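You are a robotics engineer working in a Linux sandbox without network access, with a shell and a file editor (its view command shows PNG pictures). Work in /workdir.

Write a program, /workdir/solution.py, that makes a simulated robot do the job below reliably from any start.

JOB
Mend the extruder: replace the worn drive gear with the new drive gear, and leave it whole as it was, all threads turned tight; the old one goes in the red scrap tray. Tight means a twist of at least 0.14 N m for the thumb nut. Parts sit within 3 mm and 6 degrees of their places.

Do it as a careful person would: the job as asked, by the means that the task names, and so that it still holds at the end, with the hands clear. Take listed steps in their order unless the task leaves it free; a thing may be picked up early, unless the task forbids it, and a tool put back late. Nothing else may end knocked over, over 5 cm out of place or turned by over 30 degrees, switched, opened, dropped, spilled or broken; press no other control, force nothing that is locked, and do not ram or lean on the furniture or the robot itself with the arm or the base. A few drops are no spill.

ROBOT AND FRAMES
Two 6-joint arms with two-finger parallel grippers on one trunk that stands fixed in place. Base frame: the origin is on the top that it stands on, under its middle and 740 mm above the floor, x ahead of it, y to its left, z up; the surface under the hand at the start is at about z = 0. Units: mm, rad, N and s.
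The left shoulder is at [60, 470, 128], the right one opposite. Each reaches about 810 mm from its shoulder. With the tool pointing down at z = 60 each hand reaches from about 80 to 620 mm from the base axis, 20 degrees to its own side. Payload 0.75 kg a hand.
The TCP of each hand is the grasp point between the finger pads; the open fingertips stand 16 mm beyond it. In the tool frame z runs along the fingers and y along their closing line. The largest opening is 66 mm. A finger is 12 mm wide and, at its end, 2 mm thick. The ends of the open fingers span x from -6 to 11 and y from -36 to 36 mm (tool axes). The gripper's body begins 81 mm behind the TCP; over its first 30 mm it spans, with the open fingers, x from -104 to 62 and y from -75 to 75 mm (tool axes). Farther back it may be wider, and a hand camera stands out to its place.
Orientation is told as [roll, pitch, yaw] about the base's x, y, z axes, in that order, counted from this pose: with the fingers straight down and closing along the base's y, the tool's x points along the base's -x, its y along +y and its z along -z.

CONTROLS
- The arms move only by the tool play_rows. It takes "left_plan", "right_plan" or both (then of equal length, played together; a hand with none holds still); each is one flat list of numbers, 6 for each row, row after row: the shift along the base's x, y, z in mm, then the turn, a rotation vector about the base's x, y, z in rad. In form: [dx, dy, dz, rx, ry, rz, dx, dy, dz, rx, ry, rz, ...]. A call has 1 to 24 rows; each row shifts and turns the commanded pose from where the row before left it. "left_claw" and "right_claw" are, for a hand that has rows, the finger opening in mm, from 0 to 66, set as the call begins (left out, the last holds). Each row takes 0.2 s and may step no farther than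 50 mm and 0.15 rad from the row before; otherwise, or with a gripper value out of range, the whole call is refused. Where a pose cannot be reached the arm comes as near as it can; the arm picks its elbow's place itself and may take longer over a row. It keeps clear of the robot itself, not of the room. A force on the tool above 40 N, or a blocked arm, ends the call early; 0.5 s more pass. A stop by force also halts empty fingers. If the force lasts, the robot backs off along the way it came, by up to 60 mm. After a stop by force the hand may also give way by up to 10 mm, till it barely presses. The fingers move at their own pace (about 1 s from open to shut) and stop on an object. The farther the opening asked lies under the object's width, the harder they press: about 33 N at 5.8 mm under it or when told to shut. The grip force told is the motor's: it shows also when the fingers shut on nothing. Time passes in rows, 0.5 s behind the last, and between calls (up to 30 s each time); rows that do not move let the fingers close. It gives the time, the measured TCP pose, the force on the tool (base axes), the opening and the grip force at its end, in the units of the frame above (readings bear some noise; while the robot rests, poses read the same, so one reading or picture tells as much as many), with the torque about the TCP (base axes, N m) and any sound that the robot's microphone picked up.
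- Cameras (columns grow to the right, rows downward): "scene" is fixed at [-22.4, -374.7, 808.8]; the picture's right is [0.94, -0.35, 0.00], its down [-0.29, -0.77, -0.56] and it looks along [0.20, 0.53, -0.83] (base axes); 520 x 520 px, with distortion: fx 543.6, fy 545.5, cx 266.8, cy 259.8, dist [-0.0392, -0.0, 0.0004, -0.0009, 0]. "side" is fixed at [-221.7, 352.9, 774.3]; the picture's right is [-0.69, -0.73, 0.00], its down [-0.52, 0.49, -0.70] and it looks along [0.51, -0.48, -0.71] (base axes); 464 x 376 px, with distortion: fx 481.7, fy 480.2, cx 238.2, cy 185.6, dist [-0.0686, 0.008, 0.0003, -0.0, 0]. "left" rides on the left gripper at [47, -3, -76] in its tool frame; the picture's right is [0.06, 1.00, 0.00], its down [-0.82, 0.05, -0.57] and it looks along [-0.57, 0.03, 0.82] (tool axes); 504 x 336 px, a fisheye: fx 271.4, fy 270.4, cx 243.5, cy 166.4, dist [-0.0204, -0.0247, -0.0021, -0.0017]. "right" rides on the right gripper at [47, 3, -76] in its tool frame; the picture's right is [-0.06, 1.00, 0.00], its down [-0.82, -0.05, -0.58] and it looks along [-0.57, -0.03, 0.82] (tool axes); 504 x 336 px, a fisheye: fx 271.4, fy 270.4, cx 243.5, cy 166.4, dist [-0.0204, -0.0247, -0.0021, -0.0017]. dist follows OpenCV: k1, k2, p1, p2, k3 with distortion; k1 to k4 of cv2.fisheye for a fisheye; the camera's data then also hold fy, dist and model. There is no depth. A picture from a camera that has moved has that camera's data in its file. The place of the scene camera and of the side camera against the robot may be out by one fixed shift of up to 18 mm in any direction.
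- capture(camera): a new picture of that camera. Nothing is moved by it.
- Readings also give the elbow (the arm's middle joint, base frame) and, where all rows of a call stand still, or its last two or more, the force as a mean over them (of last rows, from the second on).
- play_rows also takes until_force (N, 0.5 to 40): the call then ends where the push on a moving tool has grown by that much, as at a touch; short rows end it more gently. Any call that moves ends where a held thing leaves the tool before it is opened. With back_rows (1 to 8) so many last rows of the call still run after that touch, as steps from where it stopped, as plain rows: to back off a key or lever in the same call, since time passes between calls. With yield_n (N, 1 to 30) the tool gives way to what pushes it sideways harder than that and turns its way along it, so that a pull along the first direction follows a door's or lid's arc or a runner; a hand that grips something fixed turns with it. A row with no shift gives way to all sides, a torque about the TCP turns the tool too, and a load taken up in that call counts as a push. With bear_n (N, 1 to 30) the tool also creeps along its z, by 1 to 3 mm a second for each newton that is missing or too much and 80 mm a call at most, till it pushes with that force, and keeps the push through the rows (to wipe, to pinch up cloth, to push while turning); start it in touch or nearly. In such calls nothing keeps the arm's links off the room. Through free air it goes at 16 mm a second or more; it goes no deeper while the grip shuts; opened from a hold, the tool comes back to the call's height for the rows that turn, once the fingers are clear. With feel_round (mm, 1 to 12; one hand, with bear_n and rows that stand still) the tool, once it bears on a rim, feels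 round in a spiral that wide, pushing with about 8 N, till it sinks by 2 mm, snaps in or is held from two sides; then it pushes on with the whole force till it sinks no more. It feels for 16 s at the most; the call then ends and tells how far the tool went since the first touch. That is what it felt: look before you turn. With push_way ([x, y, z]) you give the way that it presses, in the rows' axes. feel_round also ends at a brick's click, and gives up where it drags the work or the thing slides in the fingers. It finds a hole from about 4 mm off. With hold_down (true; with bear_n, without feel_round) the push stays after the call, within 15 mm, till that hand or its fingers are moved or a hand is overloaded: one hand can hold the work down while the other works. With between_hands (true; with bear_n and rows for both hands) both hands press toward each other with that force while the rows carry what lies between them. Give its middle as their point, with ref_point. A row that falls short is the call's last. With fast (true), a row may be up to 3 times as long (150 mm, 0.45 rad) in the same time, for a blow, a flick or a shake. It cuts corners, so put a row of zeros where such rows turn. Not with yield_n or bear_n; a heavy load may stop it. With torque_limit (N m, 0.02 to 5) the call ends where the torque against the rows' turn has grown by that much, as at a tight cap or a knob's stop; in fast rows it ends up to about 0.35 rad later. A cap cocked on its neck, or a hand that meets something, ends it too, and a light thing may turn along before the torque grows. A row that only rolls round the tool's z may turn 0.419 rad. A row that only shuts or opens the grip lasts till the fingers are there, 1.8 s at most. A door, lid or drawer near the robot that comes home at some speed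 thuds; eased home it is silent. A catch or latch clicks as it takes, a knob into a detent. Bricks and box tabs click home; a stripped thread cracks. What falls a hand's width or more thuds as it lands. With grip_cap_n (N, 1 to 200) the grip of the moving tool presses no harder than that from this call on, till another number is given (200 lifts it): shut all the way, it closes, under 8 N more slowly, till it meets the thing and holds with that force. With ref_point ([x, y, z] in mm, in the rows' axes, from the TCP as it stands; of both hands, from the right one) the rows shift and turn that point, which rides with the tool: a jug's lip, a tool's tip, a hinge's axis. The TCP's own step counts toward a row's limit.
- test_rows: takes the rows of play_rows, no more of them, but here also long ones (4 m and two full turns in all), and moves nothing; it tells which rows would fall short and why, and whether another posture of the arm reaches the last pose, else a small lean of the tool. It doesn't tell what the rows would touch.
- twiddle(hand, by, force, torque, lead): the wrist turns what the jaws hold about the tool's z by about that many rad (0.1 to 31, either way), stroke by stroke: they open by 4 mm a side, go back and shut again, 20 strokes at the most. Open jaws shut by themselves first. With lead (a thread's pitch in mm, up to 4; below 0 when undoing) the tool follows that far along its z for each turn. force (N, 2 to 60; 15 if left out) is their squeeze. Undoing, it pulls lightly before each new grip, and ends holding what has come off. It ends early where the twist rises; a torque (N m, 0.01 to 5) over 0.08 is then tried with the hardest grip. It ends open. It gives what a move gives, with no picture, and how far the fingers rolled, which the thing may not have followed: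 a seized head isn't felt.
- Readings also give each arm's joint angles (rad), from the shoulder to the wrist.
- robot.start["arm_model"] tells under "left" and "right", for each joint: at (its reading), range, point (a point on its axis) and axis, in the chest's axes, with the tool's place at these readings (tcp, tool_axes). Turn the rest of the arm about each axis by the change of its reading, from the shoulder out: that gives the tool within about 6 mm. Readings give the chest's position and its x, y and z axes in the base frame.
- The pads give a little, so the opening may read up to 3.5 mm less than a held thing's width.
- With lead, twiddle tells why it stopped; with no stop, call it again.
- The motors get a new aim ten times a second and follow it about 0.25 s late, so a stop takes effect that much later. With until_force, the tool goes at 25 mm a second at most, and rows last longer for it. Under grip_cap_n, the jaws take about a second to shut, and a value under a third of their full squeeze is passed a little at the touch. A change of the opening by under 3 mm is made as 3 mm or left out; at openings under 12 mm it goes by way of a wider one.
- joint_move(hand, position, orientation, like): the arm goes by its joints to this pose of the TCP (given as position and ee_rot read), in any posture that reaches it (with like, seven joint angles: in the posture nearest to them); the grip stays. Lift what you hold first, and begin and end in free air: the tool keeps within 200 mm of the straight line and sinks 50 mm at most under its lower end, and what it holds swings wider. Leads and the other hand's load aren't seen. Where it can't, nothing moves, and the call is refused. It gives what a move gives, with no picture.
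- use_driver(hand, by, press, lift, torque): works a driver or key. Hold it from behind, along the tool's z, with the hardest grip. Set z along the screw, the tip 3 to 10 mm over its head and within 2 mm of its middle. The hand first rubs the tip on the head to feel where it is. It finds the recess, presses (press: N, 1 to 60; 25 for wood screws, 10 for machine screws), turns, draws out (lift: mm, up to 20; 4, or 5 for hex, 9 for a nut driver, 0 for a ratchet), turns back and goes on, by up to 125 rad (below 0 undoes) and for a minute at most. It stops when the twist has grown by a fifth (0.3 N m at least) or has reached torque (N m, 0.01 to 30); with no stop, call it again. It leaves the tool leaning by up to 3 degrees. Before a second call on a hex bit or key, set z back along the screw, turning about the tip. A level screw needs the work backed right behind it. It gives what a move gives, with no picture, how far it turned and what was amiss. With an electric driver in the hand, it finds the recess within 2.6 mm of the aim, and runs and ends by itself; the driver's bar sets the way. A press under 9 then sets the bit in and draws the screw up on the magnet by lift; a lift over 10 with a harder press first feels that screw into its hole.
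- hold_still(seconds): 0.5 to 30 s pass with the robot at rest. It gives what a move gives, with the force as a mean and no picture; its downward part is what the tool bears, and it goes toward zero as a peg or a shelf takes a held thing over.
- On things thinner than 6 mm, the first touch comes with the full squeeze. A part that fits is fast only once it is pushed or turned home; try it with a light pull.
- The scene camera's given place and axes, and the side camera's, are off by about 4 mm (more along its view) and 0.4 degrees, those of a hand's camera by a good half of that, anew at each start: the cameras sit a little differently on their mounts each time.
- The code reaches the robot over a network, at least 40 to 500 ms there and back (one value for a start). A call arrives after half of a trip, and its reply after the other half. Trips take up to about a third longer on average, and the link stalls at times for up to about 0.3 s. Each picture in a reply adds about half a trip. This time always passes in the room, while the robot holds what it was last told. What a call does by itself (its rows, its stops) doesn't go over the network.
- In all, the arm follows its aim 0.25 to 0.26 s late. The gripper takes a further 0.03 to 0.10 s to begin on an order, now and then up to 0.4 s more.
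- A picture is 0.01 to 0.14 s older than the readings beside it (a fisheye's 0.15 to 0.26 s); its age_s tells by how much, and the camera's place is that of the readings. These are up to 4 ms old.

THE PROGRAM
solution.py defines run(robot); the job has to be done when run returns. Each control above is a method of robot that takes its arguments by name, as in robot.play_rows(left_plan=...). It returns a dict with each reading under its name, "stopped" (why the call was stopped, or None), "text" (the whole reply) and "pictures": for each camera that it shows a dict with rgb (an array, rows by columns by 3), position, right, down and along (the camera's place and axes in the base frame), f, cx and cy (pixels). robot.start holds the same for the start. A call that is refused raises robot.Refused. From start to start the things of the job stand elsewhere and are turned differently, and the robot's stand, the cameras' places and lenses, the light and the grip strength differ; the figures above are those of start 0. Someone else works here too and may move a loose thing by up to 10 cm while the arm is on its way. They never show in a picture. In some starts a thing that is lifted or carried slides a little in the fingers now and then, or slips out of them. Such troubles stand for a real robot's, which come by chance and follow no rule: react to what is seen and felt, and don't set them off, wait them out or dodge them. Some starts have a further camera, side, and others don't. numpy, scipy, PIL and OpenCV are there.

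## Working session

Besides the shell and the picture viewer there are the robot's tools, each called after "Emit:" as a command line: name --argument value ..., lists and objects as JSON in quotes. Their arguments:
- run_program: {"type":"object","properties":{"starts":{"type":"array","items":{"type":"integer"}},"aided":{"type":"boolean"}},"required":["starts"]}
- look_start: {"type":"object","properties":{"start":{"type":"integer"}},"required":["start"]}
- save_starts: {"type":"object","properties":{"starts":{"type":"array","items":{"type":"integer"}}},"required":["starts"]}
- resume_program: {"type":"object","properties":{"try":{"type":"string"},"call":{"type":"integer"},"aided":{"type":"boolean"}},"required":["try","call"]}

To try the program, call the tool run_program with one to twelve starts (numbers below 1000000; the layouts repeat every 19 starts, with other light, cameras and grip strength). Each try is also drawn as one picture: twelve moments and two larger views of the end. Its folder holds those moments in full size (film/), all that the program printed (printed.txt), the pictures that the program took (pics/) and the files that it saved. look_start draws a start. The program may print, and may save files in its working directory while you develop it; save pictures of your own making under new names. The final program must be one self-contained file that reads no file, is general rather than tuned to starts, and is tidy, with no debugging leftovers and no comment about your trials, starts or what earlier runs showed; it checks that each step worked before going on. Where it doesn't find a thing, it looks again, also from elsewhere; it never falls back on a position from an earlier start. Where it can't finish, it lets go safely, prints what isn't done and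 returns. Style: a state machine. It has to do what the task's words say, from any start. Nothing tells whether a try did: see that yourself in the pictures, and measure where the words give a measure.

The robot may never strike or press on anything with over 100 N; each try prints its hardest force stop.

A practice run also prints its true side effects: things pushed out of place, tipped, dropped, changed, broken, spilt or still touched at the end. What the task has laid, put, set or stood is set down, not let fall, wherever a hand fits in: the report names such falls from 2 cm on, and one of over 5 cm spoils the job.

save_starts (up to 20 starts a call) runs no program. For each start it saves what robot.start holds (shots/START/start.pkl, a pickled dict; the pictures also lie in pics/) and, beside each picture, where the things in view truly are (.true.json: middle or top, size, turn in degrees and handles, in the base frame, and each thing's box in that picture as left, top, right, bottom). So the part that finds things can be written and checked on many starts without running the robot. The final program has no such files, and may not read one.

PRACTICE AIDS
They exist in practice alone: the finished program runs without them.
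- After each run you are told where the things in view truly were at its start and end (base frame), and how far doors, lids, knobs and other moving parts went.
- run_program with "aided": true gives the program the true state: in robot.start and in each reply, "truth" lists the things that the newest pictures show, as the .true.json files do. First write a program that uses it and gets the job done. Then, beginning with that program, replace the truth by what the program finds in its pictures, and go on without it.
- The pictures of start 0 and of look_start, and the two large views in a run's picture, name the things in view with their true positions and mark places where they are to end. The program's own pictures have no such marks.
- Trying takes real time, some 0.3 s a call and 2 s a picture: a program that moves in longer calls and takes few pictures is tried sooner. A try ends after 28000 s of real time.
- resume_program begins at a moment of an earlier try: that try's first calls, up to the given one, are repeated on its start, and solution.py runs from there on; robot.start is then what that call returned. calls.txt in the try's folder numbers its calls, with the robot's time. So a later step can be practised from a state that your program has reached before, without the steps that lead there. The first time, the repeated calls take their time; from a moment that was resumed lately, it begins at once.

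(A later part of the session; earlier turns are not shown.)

```bash
cd /workdir; ls; ls src dev; wc -l src/*.py; cat dev/build.sh; cat dev/resume.sh
```

```text
dev
pics
runs
shots
solution.py
src
start0
dev:
build.sh
cam.py
exp2.py
exp_base.py
fitfinger.py
fitmodel.py
joint.py
kin.py
lg.sh
lib.py
mont.py
resume.sh
show.py
z_dev.py

src:
p00_head.py
p10_view.py
p20_things.py
p30_arm.py
p40_bench.py
p50_job.py
   72 src/p00_head.py
  419 src/p10_view.py
   81 src/p20_things.py
  325 src/p30_arm.py
  245 src/p40_bench.py
  694 src/p50_job.py
 1836 total
#!/bin/bash
# build.sh [dev|final] [extra file]
cd /workdir
if [ "$1" = final ]; then cat src/p[0-9]*.py > solution.py; else cat src/p[0-9]*.py $2 dev/z_dev.py > solution.py; fi
NOLOG=1 python3 -c "import solution" && wc -l solution.py
#!/bin/bash
# resume.sh run call [calls to run] [extra]: builds solution.py to go on from the state dumped at that call
cd /workdir; f=$(ls runs/$1/job_$(printf %04d $2)_*.z | tail -1); n=${f##*job_????_}; n=${n%.z}
echo "RESUME = ($2, '$n', '$(base64 -w0 $f)', $2 + ${3:-100000})" > /tmp/_resume.py; [ -n "$4" ] && cat $4 >> /tmp/_resume.py
dev/build.sh dev /tmp/_resume.py; echo $f
```

```bash
cd /workdir; cat src/p50_job.py
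```

```text
# ---------------------------------------------------------------- the job

class Job:
    """The state machine. Each state is a method that does one step, checks it and gives the next state."""

    TRAVEL_HEIGHT = 138.0
    PITCH, THREAD = 0.7, 4.2
    TWIST, LEAST_TWIST = 0.21, 0.16
    MOST_TROUBLES = 16

    def __init__(self, robot):
        self.robot, self.gauge = robot, Gauge()
        self.hands = [Hand(robot, side, self.gauge) for side in ("left", "right")]
        self.worker, self.busy = None, None
        self.worn = Part("worn gear", "worn", (0, 0, 31), twist=28 * DEG)
        self.gear = Part("new gear", "gear", (0, 0, 31), twist=28 * DEG, where="lost")
        self.stack = ([Part("heat sink", "sink", (0, 0, 52))]
                      + [Part("spacer", "spacer", (x, y, 64)) for x, y in STUDS]
                      + [Part("fan", "fan", (0, 0, 75))]
                      + [Part("thumb nut", "nut", (x, y, 86)) for x, y in STUDS])
        self.bench = Bench(self.gauge, [self.worn, self.gear] + self.stack)
        self.part, self.troubles, self.surveyed = None, [], False
        self.wrist_frictions = []

    def run(self):
        state = self.prepare
        while state is not None:
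            try:
                state = state()
            except (Trouble, self.robot.Refused) as trouble:
                self.troubles.append(str(trouble))
                state = self.recover if len(self.troubles) < self.MOST_TROUBLES else self.give_up

    # -- states that get to know the bench

    def prepare(self):
        for hand in self.hands:
            hand.get_in_step()
            for x in (0, -40, 30):
                hand.move(pose((x, 0, 0)) @ hand.home, opening=66)
                if hand.find_mount():
                    break
            else:
                raise Trouble("the %s camera does not show its fingers" % hand.side)
        return self.locate

    def locate(self):
        """Finds the extruder."""
        total, best, yaws = np.zeros((3,) + TopView.GRID.shape[:2])
        for x, y in ((0, 0), (-60, 120), (30, 200)):
            views = [View(self.robot.capture(camera=name)["pictures"][name])
                     for name in ("scene", "side") if name in self.robot.start["pictures"]]
            for hand in self.hands:
                self.travel(hand, pose((x, -hand.sign * y, 0)) @ hand.home)
                views.append(hand.look())
            for view in views:
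                score, yaw = extruder_signs(view, view.told)
                total += ndimage.maximum_filter(score, 17) ** 2
                yaws, best = np.where(score > best, yaw, yaws), np.maximum(best, score)
            for point in TopView.peaks(cv2.GaussianBlur(total, (0, 0), 4), 0.02, 2):
                near = best * TopView.round(point, 25)
                self.gauge.state[:3] = np.r_[point, yaws.flat[near.argmax()]]
                if self.confirm_site(self.nearer_hand()):
                    self.worker = self.busy
                    return self.survey
        raise Trouble("the extruder is not to be seen")

    def survey(self):
        """Maps the bench, looks out for the tray and the new gear, and picks the arm for the work."""
        helper = next(hand for hand in self.hands if hand is not self.worker)
        best = 0.6
        for hand in (self.worker, helper):
            if hand is helper and not self.calibrate(helper):
                raise Trouble("the %s camera does not make out the extruder" % helper.side)
            for view in self.sweep(hand, 210):
                self.note_tray(hand, view)
                found, agreement = self.bench.spot(view, hand.camera(), hand.finger_covers(), self.gear)
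                if agreement > best:
                    best, self.gear.pose, self.gear.where = agreement, found, "loose"
        self.worker, self.surveyed = self.nearer_hand(), True
        return self.choose

    def choose(self):
        """Picks the step that brings the first open item forward."""
        if not self.open_items():
            return self.inspect
        goal, part = self.open_items()[0]
        self.part = part
        if part.where == "lost":
            return self.search
        if part.where == "started" and goal == "fit":
            return self.screw_on
        if part.is_on_post():
            return self.unscrew if part.kind == "nut" else self.lift_off
        if goal == "scrap" and self.bench.tray is None and part.where == "loose":
            return self.search_tray
        if part.where == "loose":
            return self.pick_up
        if goal == "scrap" and self.tray_place(part.hand) is not None:
            return self.scrap
        if goal == "fit" and part.hand is self.worker and self.is_held_well(part):
            return self.fit
        return self.set_down

    def search(self):
        """Looks for a part that is not where it was thought to be: first near there, then all over."""
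        part = self.part
        for hand, view in self.search_views(part.centre() if part.pose is not None else None):
            found, agreement = self.bench.spot(view, hand.camera(), hand.finger_covers(), part)
            if agreement > 0.62:
                part.found_at(found)
                self.note_if_scrapped()
                return self.choose
        part.not_at = []
        if part.pose is not None and np.linalg.norm((part.centre() - self.seat_of(part)[:3, 3])[:2]) < 40:
            part.where = "askew"
        raise Trouble("the %s is not to be seen" % part.name)

    def search_tray(self):
        for hand, view in self.search_views(None):
            if self.note_tray(hand, view):
                return self.choose
        raise Trouble("the scrap tray is not to be seen")

    # -- states that move parts

    def unscrew(self):
        hand, nut = self.worker, self.part
        low, high = self.reach_for_nut(nut)
        for stroke in range(30):
            self.grip_nut(nut, high)
            if stroke > 0 or nut.offset[2] < self.THREAD:
                nut.where = "started"
                self.turn_nut(nut, low)
            before = hand.tool()
            if hand.feel(raised(before, 9), 3, 4.5):
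                return self.draw_off(self.seat_of(nut), before)
            hand.move(before, free=False)
            self.let_go_of_nut(nut)
        raise Trouble("a thumb nut does not come off")

    def lift_off(self):
        hand, part = self.worker, self.part
        opening = part.width + 9 if part.on_shaft else part.opening
        rotation = self.handy_seat(part, inverse(part.grasp(np.eye(4), leaning(-np.pi / 2, 0))), True)[:3, :3]

        def grasp():
            return part.grasp(self.seat_of(part), self.gauge.site()[:3, :3] @ rotation @ leaning(-np.pi / 2, 0))

        self.travel(hand, raised(grasp(), self.TRAVEL_HEIGHT - 10 - grasp()[2, 3]), opening)
        self.sight(hand)
        hand.move(raised(grasp(), 16), pace=8)
        self.sight(hand)
        hand.settle(raised(grasp(), 14), across=1.0, along=3)
        if not hand.feel(grasp(), 5, 4):
            raise Trouble("the fingers do not get down beside the " + part.name)
        hand.settle(grasp())
        self.grip_on(hand, part, self.seat_of(part))
        return self.draw_off(self.seat_of(part), hand.tool())

    def pick_up(self):
        part = self.part
        hand, rotation, part.pose, _ = self.best_grasp(part, part.pose)
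        self.travel(hand, part.grasp(part.pose, rotation) @ pose((0, 0, -100)), part.opening)
        for back in (40, 12, None):
            before = part.pose
            if not self.find_again(hand, part):
                return self.choose
            spin = turn_of(part.pose[:3, :3] @ before[:3, :3].T)
            rotation = turn(spin) @ rotation
            if back is not None:
                hand.move(part.grasp(part.pose, rotation) @ pose((0, 0, -back)), pace=back / 3)
        grasp = part.grasp(part.pose, rotation)
        hand.settle(grasp @ pose((0, 0, -9)), across=1.0, along=3)
        if not hand.feel(grasp, 5, 4, grasp[:3, 2]):
            raise Trouble("the fingers do not get down beside the " + part.name)
        hand.settle(grasp, across=1.0, along=1.0, tries=3)
        self.grip_on(hand, part, part.pose)
        part.take(hand, part.pose)
        hand.lift(25)
        self.check_hold(part)
        return self.choose

    def set_down(self):
        part = self.part
        hand = part.hand
        target = self.parking_place(part)
        self.travel(hand, raised(target, 100))
        self.bench.take_in(self.look_past(hand, part), hand.camera())
        if self.bench.free_room()[TopView.cells(place(target @ part.pose, part.middle))] < part.radius + 4:
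            return self.set_down
        self.let_down(part, target, 0.0)
        return self.choose

    def scrap(self):
        part = self.part
        hand = part.hand
        for _ in range(4):
            target = self.tray_place(hand)
            if target is None:
                return self.choose
            self.travel(hand, raised(target, 115))
            before = self.bench.tray
            if not any(self.note_tray(hand, view, True) for view in self.glances(hand)):
                self.bench.tray = None
                return self.choose
            if np.linalg.norm(self.bench.tray[:2, 3] - before[:2, 3]) < 12:
                break
        self.let_down(part, self.tray_place(hand), TRAY_FLOOR)
        self.find_again(hand, part)
        self.note_if_scrapped()
        return self.choose

    def fit(self):
        """Threads the held part on its post or posts and guides it down to its seat."""
        hand, part = self.worker, self.part
        seat = self.handy_seat(part, part.pose, not part.square)
        tip = part.post_tip - seat[2, 3]

        def over_seat(height):
            return self.gauge.site() @ raised(seat, height) @ inverse(part.pose)

        def height():
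            return -hand.miss(over_seat(0))[2]

        self.travel(hand, over_seat(STUD_TIP + 16 - seat[2, 3]))
        self.sight(hand, part)
        if part.on_shaft:
            hand.settle(over_seat(STUD_TIP + 10 - seat[2, 3]), across=1.5, along=4)
            hand.move(over_seat(tip + 14), pace=8)
            self.sight(hand, part)
        hand.move(over_seat(tip + 5), pace=4)
        self.sight(hand, part)
        if not self.is_held_well(part):
            hand.move(over_seat(STUD_TIP + 16 - seat[2, 3]), pace=8)
            return self.choose
        hand.settle(over_seat(tip + 3), across=0.5)
        hand.feel(over_seat(tip - 8), 2.2, 3)
        if height() > tip - 2.5:
            hand.seek_hole()
        if height() > tip - 2.5 or np.hypot(*hand.miss(over_seat(0))[:2]) > 5:
            raise Trouble("the %s does not go on" % part.name)
        if part.kind == "nut":
            part.where, part.offset = "started", UP * self.THREAD
            return self.screw_on
        hand.feel(over_seat(-6), 3, 3.5)
        hand.relax()
        self.sight(hand, part)
        if height() > (9.5 if part.on_shaft else 2.5) or np.hypot(*hand.miss(over_seat(0))[:2]) > 4:
            raise Trouble("the %s does not go all the way down" % part.name)
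        hand.grip(part.width + 9 if part.on_shaft else part.opening)
        part.where = "askew"
        hand.lift(30)
        return self.check_seat

    def screw_on(self):
        hand, nut = self.worker, self.part
        held = nut.is_between(hand)
        low, high = self.stroke_range(nut) if held else self.reach_for_nut(nut)
        wanted = self.TWIST
        for stroke in range(30):
            if stroke > 0 or not held:
                self.grip_nut(nut, low)
            hand.move(raised(hand.tool(), -1), free=False)
            self.turn_nut(nut, high, pace=0.3, torque_limit=0.12)
            twist = self.tighten(high, wanted) if hand.stopped else 0.0
            self.let_go_of_nut(nut)
            if twist > wanted:
                nut.where, nut.offset = "askew", np.zeros(3)
                hand.lift(22)
                return self.check_seat
            if twist > 0.12:
                wanted = max(self.LEAST_TWIST, wanted - 0.015)
        nut.where = "askew"
        raise Trouble("a thumb nut does not get tight")

    # -- states that end a step or the job

    def check_seat(self):
        part = self.part
        self.worker.get_in_step()
        if not self.is_seated(part):
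            raise Trouble("the %s does not sit in its place" % part.name)
        part.where = "fitted"
        return self.choose

    def inspect(self):
        """A last look at the whole extruder."""
        self.travel(self.worker, pose((0, -self.worker.sign * 60, -40)) @ self.viewpoint(self.worker))
        for part in self.stack[-3:]:
            if not self.is_seated(part):
                part.where = "askew"
                raise Trouble("the %s does not sit in its place" % part.name)
        return self.finish

    def finish(self):
        for hand in self.hands:
            self.travel(hand, hand.home)
        print("The new gear is fitted, the extruder is whole and tight, and the worn gear lies in the tray.")

    def recover(self):
        """Lets go of what is fixed, gets into free air, and finds out what the hands still hold."""
        for hand in self.hands if self.busy is None else [self.busy]:
            hand.bias, hand.stickiness = np.zeros((2, 6))
            hand.relax()
            part = self.held_by(hand)
            if part is not None and not part.is_between(hand):
                self.note_slip(part)
            elif part is not None and hand.tool()[2, 3] < self.TRAVEL_HEIGHT - 12:
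                if not hand.feel(raised(hand.tool(), 12), 4, 7):
                    hand.relax()
                    self.note_slip(part)
            if self.held_by(hand) is None and self.part is not None:
                hand.grip(np.clip(self.part.width + 9, hand.opening, 66))
            if hand.tool()[2, 3] < self.TRAVEL_HEIGHT - 5:
                hand.lift(self.TRAVEL_HEIGHT - hand.tool()[2, 3])
            hand.get_in_step()
        if self.worker is None:
            return self.prepare
        return self.choose if self.surveyed else self.survey

    def give_up(self):
        """Sets down what is held, draws the hands back, and tells what is left."""
        for step in (self.recover, self.set_down, lambda: self.travel(self.busy, self.busy.home)):
            try:
                if step != self.set_down or self.held_by(self.busy) is not None:
                    step()
            except (Trouble, self.robot.Refused):
                pass
        items = ["%s the %s" % (goal, part.name) for goal, part in self.open_items()] or ["the last check"]
        print("Not done: %s. Last trouble: %s." % (", ".join(items), self.troubles[-1]))

    # -- checks

    def open_items(self):
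        """What is still to be done, in order."""
        items = [("scrap", self.worn)] if self.worn.where != "scrapped" else []
        items += [("fit", part) for part in [self.gear] + self.stack if part.where != "fitted"]
< truncated lines 341-400 >
...ent + 0.1 * (fit is fits[0]))
        part.offset = (inverse(site) @ camera @ fit.seen)[:3, 3] - part.seat[:3, 3]
        seated = fit.agreement > 0.2 and np.hypot(*part.offset[:2]) < 2.5 and part.offset[2] < 2.5
        part.offset = np.r_[np.clip(part.offset[:2], -1, 1) * part.square, 0 if seated else max(0, part.offset[2])]
        return seated

    def find_again(self, hand, part):
        """Looks at a loose part. True if it lies about as thought; else its record is put right."""
        view, camera, covers = hand.look(), hand.camera(), hand.finger_covers()
        found, agreement = fit_loose(view, camera, part, part.pose, covers, 16)
        if agreement < 0.75:
            other, better = self.bench.spot(view, camera, covers, part)
            if better > max(agreement + 0.1, 0.6):
                part.found_at(other)
                return False
        if agreement < 0.45:
            part.where = "lost"
            part.not_at.append(part.centre())
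            return False
        part.pose = found
        return True

    def note_tray(self, hand, view, anyway=False):
        found = find_tray(view, hand.camera())
        if found is not None:
            distance = np.linalg.norm(hand.camera()[:3, 3] - found[:3, 3])
            if anyway or self.bench.tray is None or distance < self.bench.tray_seen_from:
                self.bench.tray, self.bench.tray_seen_from = found, distance
        return found is not None

    # -- ways of looking

    def viewpoint(self, hand):
        x, y = self.gauge.state[:2]
        return down((np.clip(x, 170, 260), y + hand.sign * 110, 200), hand.yaw)

    def calibrate(self, hand, reach=45):
        """Lets a hand whose errors are not yet known find the extruder, from afar and then from nearer."""
        self.travel(hand, self.viewpoint(hand))
        shape = self.bench.assembly()
        if not hand.sight_extruder(hand.look(), shape, hand.finger_covers(), reach, 0.55):
            return False
        self.travel(hand, pose((0, -hand.sign * 50, -30)) @ self.viewpoint(hand))
        return hand.sight_extruder(hand.look(), shape, hand.finger_covers(), 20, 0.55)

    def confirm_site(self, hand):
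        """Checks the guess at the extruder's place, and tells its front from its back."""
        if not self.calibrate(hand):
            return False
        view, shape, agreements = hand.look(), self.bench.assembly(), []
        for yaw in (0, np.pi):
            seen = inverse(hand.camera()) @ self.gauge.site() @ pose(rotation=yaw_turn(yaw))
            agreements.append(fit_shape(view, shape, seen, doubt(1, 0.5, np.eye(3)), 0, hand.finger_covers()).agreement)
        self.gauge.state[2] += np.pi * (agreements[1] > agreements[0] + 0.03)
        return True

    def sweep(self, hand, x):
        for y in (20, 125, 230, 335):
            target = down((x, hand.sign * y, 200), hand.yaw)
            if hand.reaches(target):
                self.travel(hand, target)
                view = hand.look()
                self.bench.take_in(view, hand.camera())
                yield view

    def glances(self, hand):
        """Views from where the hand is, and from a little to the sides."""
        start = hand.tool()
        yield hand.look()
        for step in ((25, 0, -20), (-25, 0, -20)):
            if hand.reaches(start @ pose(step)):
                hand.move(start @ pose(step))
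                yield hand.look()

    def search_views(self, near):
        hands = sorted(self.hands, key=lambda hand: hand is not self.busy)
        if near is not None:
            hand = hands[0]
            for aside, yaw in ((0, 0), (70, 0), (0, 0.7), (0, -0.7)):
                target = down((np.clip(near[0], 165, 290), near[1] + hand.sign * aside, 170), hand.yaw + yaw)
                if hand.reaches(target):
                    self.travel(hand, target, 66)
                    yield hand, hand.look()
        for x in (210, 290, 150):
            for hand in hands:
                self.travel(hand, hand.home, 66)
                for view in self.sweep(hand, x):
                    yield hand, view

    def look_past(self, hand, part):
        view = hand.look()
        self.check_hold(part, view)
        view.mask(place(inverse(hand.mount) @ part.pose, part.shape.edges(np.zeros(3))[:, :3]), 6)
        return view

    # -- choices of poses

    def nearer_hand(self):
        return min(self.hands, key=lambda hand: np.linalg.norm(hand.chain.shoulder[:2] - self.gauge.state[:2]))

    def seat_of(self, part):
        return self.gauge.site() @ pose(part.offset) @ part.seat

    def handy_seat(self, part, in_tool, any_way):
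        """The part's seat, or that turned half round if the worker reaches it better so."""
        options = [part.seat, part.seat @ pose(rotation=yaw_turn(np.pi))]
        tools = [self.gauge.site() @ seat @ inverse(in_tool) for seat in options]
        turned = [self.worker.awkwardness(tool) for tool in tools]
        return options[int(turned[0] > (turned[1] if any_way else 2.0))]

    def best_grasp(self, part, T):
        """The hand and the tool's turn that take a part at pose T with the most room and the fewest regrasps;
        also the part's pose as that grasp reads it, and the quarter turns that it will lack when set down."""
        gap, options = self.bench.gap_gauge(part), []
        for T in (T, part.flipped(T)) if part.kind == "spacer" else (T,):
            for lean in np.r_[np.array([0, -5, 5, -22, 22]) * DEG, LEANS if part.lacking(T) else ()]:
                for yaw in part.closing_yaws(T):
                    grasp = part.grasp(T, leaning(yaw, lean))
                    lacking = part.lacking(T) and resting_lean(grasp[:3, :3].T @ T[:3, :3])[1]
                    room = min(gap(grasp @ pose((0, 0, -back))) for back in (0, 50, 100))
                    cost = 4 * max(0, 8 - room) + 25 * abs(lean) + 2 * (lean > 0) + 70 * lacking
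                    options += [(cost + 2 * hand.awkwardness(grasp) + 9 * (not self.can_finish(hand, part)),
                                 hand, grasp, T, lacking) for hand in self.hands if room > 0.5]
        for _, hand, grasp, T, lacking in sorted(options, key=lambda option: option[0]):
            above = grasp @ pose((0, 0, -100))
            if hand.reaches(grasp, above, raised(above, self.TRAVEL_HEIGHT - above[2, 3])):
                return hand, grasp[:3, :3], T, lacking
        raise Trouble("there is no way to grasp the " + part.name)

    def can_finish(self, hand, part):
        if part is not self.worn:
            return hand is self.worker
        return hand.reaches(down((*self.bench.tray[:2, 3], 145), hand.yaw))

    def parking_place(self, part):
        """The tool's pose that sets the held part on a free spot, within reach of the hand that is to go on with it."""
        hand = part.hand
        taker = min(self.hands, key=lambda other: (part.kind == "worn" and self.bench.tray is not None
                                                   and not self.can_finish(other, part), other is not self.worker))
        (lean, lacking), room, gap = resting_lean(part.pose), self.bench.free_room(), self.bench.gap_gauge(part)
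        lacking *= part.kind != "worn"
        wanted = np.array([200, hand.sign * 210 * (taker is hand)])
        spots = TopView.GRID[::6, ::6].reshape(-1, 2)
        spots = spots[(spots[:, 0] > 100) & (spots[:, 0] < 330) & (np.abs(spots[:, 1]) < 335)]
        spots = spots[np.argsort(np.linalg.norm(spots - wanted, axis=1))]
        for spare, least_gap in ((30, 10), (16, 6), (8, 3)):
            for spot in spots[room[TopView.cells(spots)] > part.radius + spare][::3 if lacking else 1]:
                if not taker.reaches(down((*spot, self.TRAVEL_HEIGHT), taker.yaw)):
                    continue
                for yaw in (0, 0.8, -0.8, 1.6, -1.6) if abs(lean) > 10 * DEG or lacking else (0,):
                    target = self.standing(part, spot, leaning(hand.yaw + yaw, lean), 0.0)
                    if gap(target) > least_gap and hand.reaches(target, raised(target, 125)):
                        if not lacking or self.can_right(part, target @ part.pose):
                            return target
        raise Trouble("there is no free spot for the " + part.name)

    def can_right(self, part, T):
        try:
            return self.best_grasp(part, T)[3] < part.lacking(T)
        except Trouble:
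            return False

    @staticmethod
    def standing(part, spot, rotation, floor):
        """The tool's pose, turned as given, at which the held part touches the floor at the spot."""
        return part.resting(spot, rotation @ part.pose[:3, :3], floor) @ inverse(part.pose)

    def tray_place(self, hand):
        """The tool's pose that stands the worn gear in the tray, or None if this hand cannot."""
        tray, part = self.bench.tray, self.worn
        if tray is None:
            return None
        gap, lean = self.bench.gap_gauge(part), resting_lean(part.pose)[0]
        targets = [self.standing(part, tray[:2, 3], leaning(hand.yaw + yaw, lean), TRAY_FLOOR)
                   for yaw in np.arange(-5, 6) * 0.35]
        for target in sorted(targets, key=lambda T: hand.awkwardness(T) - min(gap(T), 14) / 3):
            if gap(target) > 5 and hand.reaches(target, raised(target, 120)):
                return target
        return None

    def stroke_range(self, nut):
        """The widest span of the wrist's angle over a nut in which the gripper keeps clear of the trunk."""
        hand = self.worker
        middle = nut.grasp(self.seat_of(nut), leaning(hand.yaw, 0))
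        own, body = hand.angles_for(middle)[5] * hand.chain.spin, gripper_points(nut.opening)[1]
        angles = np.linspace(-hand.ROLL_LIMIT, hand.ROLL_LIMIT, 56)
        clear = [TRUNK.distance(place(middle @ pose(rotation=yaw_turn(angle - own)), body)) > 10 for angle in angles]
        labels, count = ndimage.label(clear)
        if count == 0:
            raise Trouble("there is no room to turn a thumb nut")
        span = angles[labels == 1 + np.bincount(labels)[1:].argmax()]
        return span[0], span[-1]

    # -- motions

    def travel(self, hand, target, opening=None):
        """Goes up, across and down to the target. The other hand makes way first."""
        if self.busy not in (None, hand):
            self.travel(self.busy, self.busy.home)
        self.busy = hand
        start = hand.tool()
        way = difference(target, start)
        stops = []
        if np.hypot(*way[:2]) > 12 or np.linalg.norm(way[3:]) > 0.3:
            stops = [raised(T, max(0.0, self.TRAVEL_HEIGHT - T[2, 3])) for T in (start, target)]
            near_trunk = [T for T in stops if np.hypot(*T[:2, 3]) < 160]
            if np.linalg.norm(way[3:]) > 0.3:
                stops[1:1] = [pose(np.r_[unit(T[:2, 3]) * 175, T[2, 3]], T[:3, :3]) for T in near_trunk]
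            stops = [T for T in stops if min(np.linalg.norm(difference(T, end)[:3]) for end in (start, target)) > 2]
        hand.move(*stops, target, pace=30, opening=opening)
        if np.linalg.norm(hand.miss(target)[:3]) > 20:
            raise Trouble("the %s arm did not get where it was sent" % hand.side)

    def grip_on(self, hand, part, T):
        """Closes the fingers on the part, which should be at pose T."""
        hand.grip(0)
        if hand.opening < 3:
            part.where, part.pose = "lost", T
        if not part.is_between(hand):
            raise Trouble("the fingers did not close on the " + part.name)

    def draw_off(self, T, tool):
        """Draws the part, which lay at pose T when the tool was at `tool`, up off its post."""
        hand, part = self.worker, self.part
        part.take(hand, hand.tool() @ inverse(tool) @ T)
        part.offset = np.zeros(3)
        if not hand.feel(raised(tool, part.post_tip + 6 - T[2, 3]), 6, 9):
            raise Trouble("the %s sticks" % part.name)
        hand.move(raised(tool, self.TRAVEL_HEIGHT - tool[2, 3]), pace=8)
        self.check_hold(part)
        return self.choose

    def let_down(self, part, target, floor):
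        """Lowers the held part until it stands on the floor, lets go, and backs off."""
        hand, spot = part.hand, place(target @ part.pose, part.middle)
        hand.move(raised(target, 14), pace=15)
        self.check_hold(part)
        target = self.standing(part, spot, target[:3, :3], floor)
        hand.move(raised(target, 5), pace=4, free=False)
        if hand.feel(raised(target, -9), 1.5, 1.8):
            raise Trouble("the %s finds no footing" % part.name)
        if hand.miss(target)[2] < -6:
            self.bench.bare_votes[TopView.round(spot, part.radius)] = 0
            raise Trouble("something is in the way of the " + part.name)
        hand.relax()
        T = hand.tool() @ part.pose
        hand.grip(part.opening)
        upward = max(np.r_[T[:3, :3].T, -T[:3, :3].T], key=lambda axis: axis[2])
        level = turn(np.cross(upward, UP)) @ T[:3, :3]
        part.where, part.pose = "loose", part.resting(place(T, part.middle), level, part.heights(T).min())
        hand.lift(35)

    def reach_for_nut(self, nut):
        """Brings the open fingers over a nut on its stud; gives the span in which the wrist may turn."""
        hand = self.worker
        self.travel(hand, raised(nut.grasp(self.seat_of(nut), leaning(hand.yaw, 0)), 28), nut.opening)
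        self.sight(hand)
        hand.move(raised(nut.grasp(self.seat_of(nut), leaning(hand.yaw, 0)), 10), pace=6)
        return self.stroke_range(nut)

    def grip_nut(self, nut, angle):
        """Turns the open fingers back to the wrist's angle, centres them on the stud and grips the nut."""
        hand = self.worker
        hand.roll(angle - hand.wrist(), torque_limit=0.35)
        if hand.stopped:
            raise Trouble("the open fingers have met something")
        self.wrist_frictions.append(abs(hand.twist()))
        self.sight(hand)
        rotation = hand.tool()[:3, :3]
        hand.settle(nut.grasp(self.seat_of(nut), turn(np.cross(rotation[:, 2], -UP)) @ rotation), 1.0, 1.5, 4)
        self.grip_on(hand, nut, self.seat_of(nut))

    def turn_nut(self, nut, angle, **options):
        hand, start = self.worker, self.worker.wrist()
        hand.roll(angle - start, **options)
        nut.offset[2] = np.clip(nut.offset[2] - self.PITCH * (hand.wrist() - start) / (2 * np.pi), 0, self.THREAD)

    def tighten(self, limit, wanted):
        """Turns the gripped nut on in short steps; gives the highest twist that two steps running have met."""
        hand, last, best = self.worker, 0.0, 0.0
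        for _ in range(15):
            if best > wanted or hand.wrist() > limit:
                break
            hand.roll(0.07)
            twist = hand.twist() - np.mean(self.wrist_frictions)
            last, best = twist, max(best, min(last, twist))
        return best

    def let_go_of_nut(self, nut):
        self.worker.grip(nut.opening)
        self.worker.lift(8)


def run(robot):
    Job(robot).run()
```

```bash
cd /workdir; sed -n 336,405p src/p50_job.py; cat src/p40_bench.py
```

```text
    def open_items(self):
        """What is still to be done, in order."""
        items = [("scrap", self.worn)] if self.worn.where != "scrapped" else []
        items += [("fit", part) for part in [self.gear] + self.stack if part.where != "fitted"]
        level = items[0][1].seat[2, 3] if items else np.inf
        return [("take off", part) for part in self.stack[::-1] if part.seat[2, 3] > level and part.where != "loose"] + items

    def held_by(self, hand):
        return next((part for part in self.bench.parts if part.where == "held" and part.hand is hand), None)

    def note_slip(self, part):
        """The part has left the fingers; over its post, it is taken to have gone on that."""
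        part.pose = part.hand.tool() @ part.pose
        offset = place(inverse(self.gauge.site()), part.pose[:3, 3]) - part.seat[:3, 3]
        part.where = "askew" if np.hypot(*offset[:2]) < 4 and part.pose[2, 3] < part.post_tip else "lost"
        part.offset = UP * self.THREAD * (part.kind == "nut")

    def note_if_scrapped(self):
        if self.worn.where == "loose" and self.bench.over_tray(self.worn.centre(), -7):
            self.worn.where = "scrapped"

    @staticmethod
    def is_held_well(part):
        """Whether the part stands upright enough in the fingers, and far enough out of them, to be fitted."""
        tips_over_foot = place(inverse(part.pose), BLADE[:2])[:, 2].min()
        return abs(upright_lean(part.pose)) < 7 * DEG and tips_over_foot > part.hold - 6.2

    def check_hold(self, part, view=None):
        """Measures how the part lies in the fingers."""
        hand = part.hand
        if not part.is_between(hand):
            raise Trouble("the %s has slipped out of the fingers" % part.name)
        view, to_camera, covers = view or hand.look(), inverse(hand.mount), hand.finger_covers()
        axes, expected = to_camera[:3, :3], to_camera @ part.pose
        fit = fit_shape(view, part.shape, expected, doubt((1, 0.4, 0.6), (0.4, 1, 0.4), axes), 0, covers, part.middle)
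        if fit.agreement < 0.7:
            slid = fit_shape(view, part.shape, expected, doubt((4, 0.5, 4), (0.5, 10, 0.5), axes), 14, covers, part.middle)
            fit = slid if slid.agreement > fit.agreement + 0.12 else fit
        if fit.agreement > 0.35:
            part.pose = hand.mount @ fit.seen

    def sight(self, hand, part=None):
        """Looks at the extruder to put the gauge right. The part, held or newly put on, is not relied on for it."""
        view, covers = hand.look(), hand.finger_covers()
        if part is not None and part.where == "held":
            self.check_hold(part, view)
            covers.append((part.shape, inverse(hand.mount) @ part.pose))
        elif part is not None:
            covers.append((part.shape, inverse(hand.camera()) @ self.seat_of(part)))
        shape = self.bench.assembly(part)
        if not (hand.sight_extruder(view, shape, covers) or hand.sight_extruder(view, shape, covers, 25)):
            raise Trouble("the extruder cannot be made out")
        return view

    def is_seated(self, part):
        """Measures how far a part on its post lies off its seat."""
        hand = self.worker
        view, camera, site = self.sight(hand, part), hand.camera(), self.gauge.site()
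        covers = hand.finger_covers() + [(self.bench.assembly(part), inverse(camera) @ site)]
        play = 1.0 if part.square else 0.5
        prior = doubt((play, play, 1.5 if part.square else 3), (0.5, 0.5, 2), camera[:3, :3].T)
        fits = [fit_shape(view, part.shape, inverse(camera) @ site @ raised(part.seat, rise), prior, 0, covers, part.middle)
                for rise in (0, 4, 8)]
        fit = max(fits, key=lambda fit: fit.agreement + 0.1 * (fit is fits[0]))
        part.offset = (inverse(site) @ camera @ fit.seen)[:3, 3] - part.seat[:3, 3]
        seated = fit.agreement > 0.2 and np.hypot(*part.offset[:2]) < 2.5 and part.offset[2] < 2.5
        part.offset = np.r_[np.clip(part.offset[:2], -1, 1) * part.square, 0 if seated else max(0, part.offset[2])]
        return seated



# ---------------------------------------------------------------- the bench

class Part:
    """A part of the extruder. `where` is "fitted", "started" (a nut that is not tight), "askew" (on its post,
    but not as it should be), "held", "loose", "lost" or "scrapped". `pose` is in the tool's frame while it is
    held, else in the base frame. On its post it lies `offset` off its seat, in the extruder's axes."""

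    KINDS = {  # colour, width, height, height of the grip's middle, square
        "nut": ("orange", 21.1, 14.1, 9.5, False), "fan": ("black", 49.8, 11, 6.5, True),
        "spacer": ("white", 12, 11, 6.5, False), "sink": (None, 50.1, 12, 7, True),
        "worn": ("black", 15.5, 18, 13.2, False), "gear": ("gold", 15.5, 18, 13.2, False)}

    def __init__(self, name, kind, seat, twist=0.0, where="fitted"):
        self.name, self.kind, self.shape = name, kind, SHAPES[kind]
        self.colour, self.width, self.height, self.hold, self.square = self.KINDS[kind]
        self.radius = self.width / 2 * (np.sqrt(2) if self.square else 1)
        self.middle = np.array([0, 0, self.height / 2])
        self.pad = np.array([0.0 if kind == "nut" else 2.5, 0, 11])
        self.on_shaft = kind in ("gear", "worn")
        self.post_tip = SHAFT_TIP if self.on_shaft else STUD_TIP
        self.opening = min(66.0, self.width + 15)
        self.seat = pose(seat, yaw_turn(twist))
        self.where, self.pose, self.hand = where, None, None
        self.offset, self.not_at = np.zeros(3), []

    def is_on_post(self):
        return self.where in ("fitted", "started", "askew")

    def centre(self):
        return place(self.pose, self.middle)

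    def take(self, hand, T):
        """Notes that the hand has gripped the part at pose T; the pads square it up between them."""
        local = inverse(hand.tool()) @ T
        middle, rotation, closing = place(local, self.middle) * (1, 0, 1), local[:3, :3], np.array([0, 1.0, 0])
        if self.square:
            face = max(np.r_[rotation.T[:2], -rotation.T[:2]], key=lambda normal: normal[1])
            rotation = turn(np.cross(face, closing)) @ rotation
        else:
            axis = unit(rotation[:, 2] * (1, 0, 1))
            rotation = np.c_[closing, np.cross(axis, closing), axis]
        self.where, self.hand, self.pose = "held", hand, pose(middle, rotation) @ pose(-self.middle)

    def is_between(self, hand):
        return self.width - 4.5 < hand.opening < self.width + 2

    def closing_yaws(self, T):
        """The yaws of the tool at which the fingers can close on the part at pose T."""
        if not self.square and abs(T[2, 2]) > 0.7:
            return np.arange(0, 2 * np.pi, 15 * DEG)
        faces = T[:3, :2].T if self.square else [np.cross(UP, T[:3, 2])]
        return [np.arctan2(face[1], face[0]) + side * np.pi / 2 for face in faces if abs(face[2]) < 0.5 for side in (1, -1)]

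    def flipped(self, T):
        return T @ pose(self.middle, turn((np.pi, 0, 0))) @ pose(-self.middle)

    def lacking(self, T):
        """How many quarter turns the part, at pose T, is from standing as it has to."""
        return 0 if self.kind == "worn" else int(round(np.arccos(np.clip(T[2, 2], -1, 1)) / (np.pi / 2)))

    def found_at(self, T):
        """Notes the part as loose at pose T; of the turns that look alike, it keeps that nearest to its last."""
        if self.square and self.pose is not None:
            alike = [T @ pose(rotation=yaw_turn(yaw)) for yaw in np.arange(0, 6, np.pi / (2 if self.kind == "fan" else 1))]
            T = min(alike, key=lambda other: np.linalg.norm(difference(other, self.pose)[3:]))
        self.where, self.pose = "loose", T

    def grasp(self, T, rotation):
        """The tool's pose, turned as given, with its pads on the part at pose T."""
        centre, heights = place(T, self.middle), self.heights(T)
        if T[2, 2] > 0.7:
            centre[2] = heights.min() + self.hold
        else:
            centre += T[:3, 2] * (1, 1, 0) * min(3.0, self.hold + 1 - self.middle[2])
            centre[2] = max(centre[2] + 1, heights.max() - 12)
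        tool = pose(centre, rotation) @ pose(-self.pad)
        return raised(tool, max(0.0, heights.min() + 2.2 - place(tool, BLADE)[:, 2].min()))

    def heights(self, T):
        return place(T, self.shape.edges(np.zeros(3))[:, :3])[:, 2]

    def resting(self, point, rotation, floor=0.0):
        """The pose, turned as given, in which the part rests on the floor with its middle over the point."""
        T = pose((point[0], point[1], 0), rotation) @ pose(-self.middle)
        return raised(T, floor - self.heights(T).min())

    def ways_to_lie(self):
        """Turns that between them come near every way in which the part can rest."""
        yaws = np.arange(0, np.pi / (2 if self.kind == "fan" else 1), np.pi / 8) if self.square else [0.0]
        flat = [yaw_turn(yaw) for yaw in yaws]
        if self.kind not in ("spacer", "gear", "worn"):
            flat += [rotation @ turn((np.pi, 0, 0)) for rotation in flat]
        yaws = np.arange(0, np.pi * (2 if self.kind in ("nut", "fan", "sink") else 1), np.pi / 8)
        return flat + [yaw_turn(yaw) @ turn((np.pi / 2, 0, 0)) for yaw in yaws]


def leaning(yaw, lean):
    """The tool's turn; a lean above 0 lowers the side that bears the camera."""
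    return yaw_turn(yaw) @ turn((0, -lean, 0)) @ TOOL_DOWN


def upright_lean(in_tool):
    """The lean of the tool at which a part, turned as given in the tool's frame, stands upright."""
    return np.arctan2(-in_tool[0, 2], -in_tool[2, 2])


def resting_lean(in_tool):
    """The lean at which to set a held part down, and the quarter turns that it then lacks to stand upright."""
    for quarters in (0, 1, -1, 2):
        lean = wrap(upright_lean(in_tool) - quarters * np.pi / 2)
        if LEANS[0] - 8 * DEG < lean < LEANS[1] + 8 * DEG:
            return np.clip(lean, *LEANS), abs(quarters)


def extruder_signs(view, camera):
    """Where a picture shows the fan's hub with the nuts beside it, and at which yaw of the extruder."""
    hub = TopView.mean(TopView(view, camera, 86).of(view.colours["teal"]), 8)
    nuts = TopView.mean(TopView(view, camera, 97).of(view.colours["orange"]), 8)
    yaws = np.arange(-np.pi / 2, np.pi / 2, 7.5 * DEG)
    pairs = np.array([sum(np.roll(nuts, np.round(-(yaw_turn(yaw)[:2, :2] @ stud) / TopView.CELL).astype(int), (0, 1))
                          for stud in STUDS) for yaw in yaws])
    return hub * pairs.max(axis=0) / 2, yaws[pairs.argmax(axis=0)]


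def find_tray(view, camera):
    """The pose of the red tray in a picture, or None."""
    top = TopView(view, camera, 22)
    red = top.of(view.colours["red"]) > 0.5
    labels, count = ndimage.label(ndimage.binary_closing(red, iterations=2) | (~top.seen & (TopView.mean(red, 16) > 0.05)))
    for label in range(1, count + 1):
        points = TopView.GRID[(labels == label) & red]
        if len(points) * TopView.CELL ** 2 > 4500:
            centre, sides, angle = cv2.minAreaRect(points.astype(np.float32))
            if 88 < max(sides) < 118 and 68 < min(sides) < 96:
                return pose((*centre, 0), yaw_turn(angle * DEG + (sides[1] > sides[0]) * np.pi / 2))
    return None


def fit_loose(view, camera, part, T, covers, reach, shift=4.0, yaw=6.0):
    """Fits a part that rests near pose T; gives its pose and the share of its edges that agree."""
    prior = doubt((shift, shift, 1.5), (1, 1, yaw), camera[:3, :3].T)
    fit = fit_shape(view, part.shape, inverse(camera) @ T, prior, reach, covers, part.middle)
    found = camera @ fit.seen
    spin = turn_of(found[:3, :3] @ T[:3, :3].T)[2] if part.square or abs(T[2, 2]) < 0.7 else 0.0
    level = pose(place(found, part.middle), yaw_turn(spin) @ T[:3, :3]) @ pose(-part.middle)
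    return level, fit.agreement * min(1.0, fit.count / 25)


def likely_spots(view, camera, part, skip):
    """Points at which a picture shows something like the part with open ground round it."""
    top = TopView(view, camera, 0.6 * part.height)
    bare = view.bare()
    likeness = (1 - bare) * (np.clip(view.colours[part.colour], 0, 1) if part.colour else 1)
    ground = top.of(np.maximum(bare, view.colours["red"]))
    ring = [TopView.mean(image, part.radius + 20, part.radius + 8) for image in (ground, top.seen)]
    score = TopView.mean(top.of(likeness), 0.45 * part.width) * ramp(ring[0] / (ring[1] + 0.05), 0.25, 0.6)
    for point, radius in skip:
        score[TopView.round(point, radius)] = 0
    return TopView.peaks(score, 0.25, 3)


class Bench:
    """What is known of the bench top: where it is bare, and what stands on it."""

    def __init__(self, gauge, parts):
        self.gauge, self.parts = gauge, parts
        self.tray, self.tray_seen_from = None, np.inf
        self.bare_votes, self.votes = np.zeros((2,) + TopView.GRID.shape[:2])

    def mask_extruder(self, view, camera):
        seen = inverse(camera) @ self.gauge.site()
        for limits in EXTRUDER_ROOM.box_array:
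            view.mask(place(seen, filled([(x, y, z) for x in limits[0] for y in limits[1] for z in limits[2]])), 2)

    def take_in(self, view, camera):
        """Adds what a picture shows of the bare mat; steep and recent views count most."""
        self.mask_extruder(view, camera)
        top = TopView(view, camera, 0)
        weight = top.seen * top.steepness ** 6
        self.bare_votes += weight * (top.of(view.bare()) - 0.5 * self.bare_votes)
        self.votes += weight * (1 - 0.5 * self.votes)

    def bare(self):
        return self.bare_votes > 0.62 * self.votes

    def loose_parts(self, but=None):
        return [part for part in self.parts if part.where in ("loose", "scrapped") and part is not but]

    def over_tray(self, points, margin=0.0):
        if self.tray is None:
            return np.zeros(np.shape(points)[:-1], bool)
        local = (np.asarray(points)[..., :2] - self.tray[:2, 3]) @ self.tray[:2, :2]
        return np.all(np.abs(local) < np.array([50, 40]) + margin, axis=-1)

    def floor(self, point):
        return TRAY_FLOOR if self.over_tray(point) else 0.0

    def assembly(self, but=None):
        shape = FRAME
        for part in self.parts:
            if part.is_on_post() and part is not but:
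                shape = shape + part.shape.shifted(*(part.seat[:3, 3] + part.offset))
        return shape

    def free_room(self):
        """For each cell, how far off the nearest thing is."""
        taken = ~self.bare() | self.over_tray(TopView.GRID, 5) | TopView.round(np.zeros(2), 90)
        for part in self.loose_parts():
            taken = taken | TopView.round(part.centre(), part.radius)
        return ndimage.distance_transform_edt(~taken) * TopView.CELL

    def gap_gauge(self, part):
        """A function that tells how much room the gripper, opened for the part, has in a pose.
        Things that are known only as not being the mat count as being higher the wider they are."""
        site = self.gauge.site()
        solids = [(TRUNK, np.eye(4)), (self.assembly() + STUD_ROOM, inverse(site))]
        solids += [(other.shape, inverse(other.pose)) for other in self.loose_parts(part)]
        solids += [(TRAY, inverse(self.tray))] if self.tray is not None else []
        known = self.over_tray(TopView.GRID, 20) | TopView.round(site[:2, 3], 80) | TopView.round(np.zeros(2), 90)
        for other in self.loose_parts():
            known = known | TopView.round(other.centre(), other.radius + 14)
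        unknown = ~self.bare() & ~known
        heights = np.where(unknown, 2 + 1.3 * TopView.CELL * ndimage.distance_transform_edt(unknown), -50)
        fingers, body = gripper_points(part.opening)

        def gap(T):
            gaps = []
            for points, spare in ((place(T, fingers), 0), (place(T, body), 2)):
                gaps += [shape.distance(place(back, points)) - spare for shape, back in solids]
                gaps.append((points[:, 2] - heights[TopView.cells(points)]).min() - spare + 5)
            return min(gaps)

        return gap

    def spot(self, view, camera, covers, part):
        """Seeks a loose part anywhere in a picture; gives its pose and how well that agrees."""
        self.mask_extruder(view, camera)
        skip = [(other.centre(), other.radius + 3) for other in self.loose_parts(part)]
        found = [(None, 0.0)]
        for point in likely_spots(view, camera, part, skip + [(point, 12) for point in part.not_at]):
            found += [fit_loose(view, camera, part, part.resting(point, rotation, self.floor(point)), covers, 5, yaw=12)
                      for rotation in part.ways_to_lie()]
        return max(found, key=lambda fit: fit[1])
```

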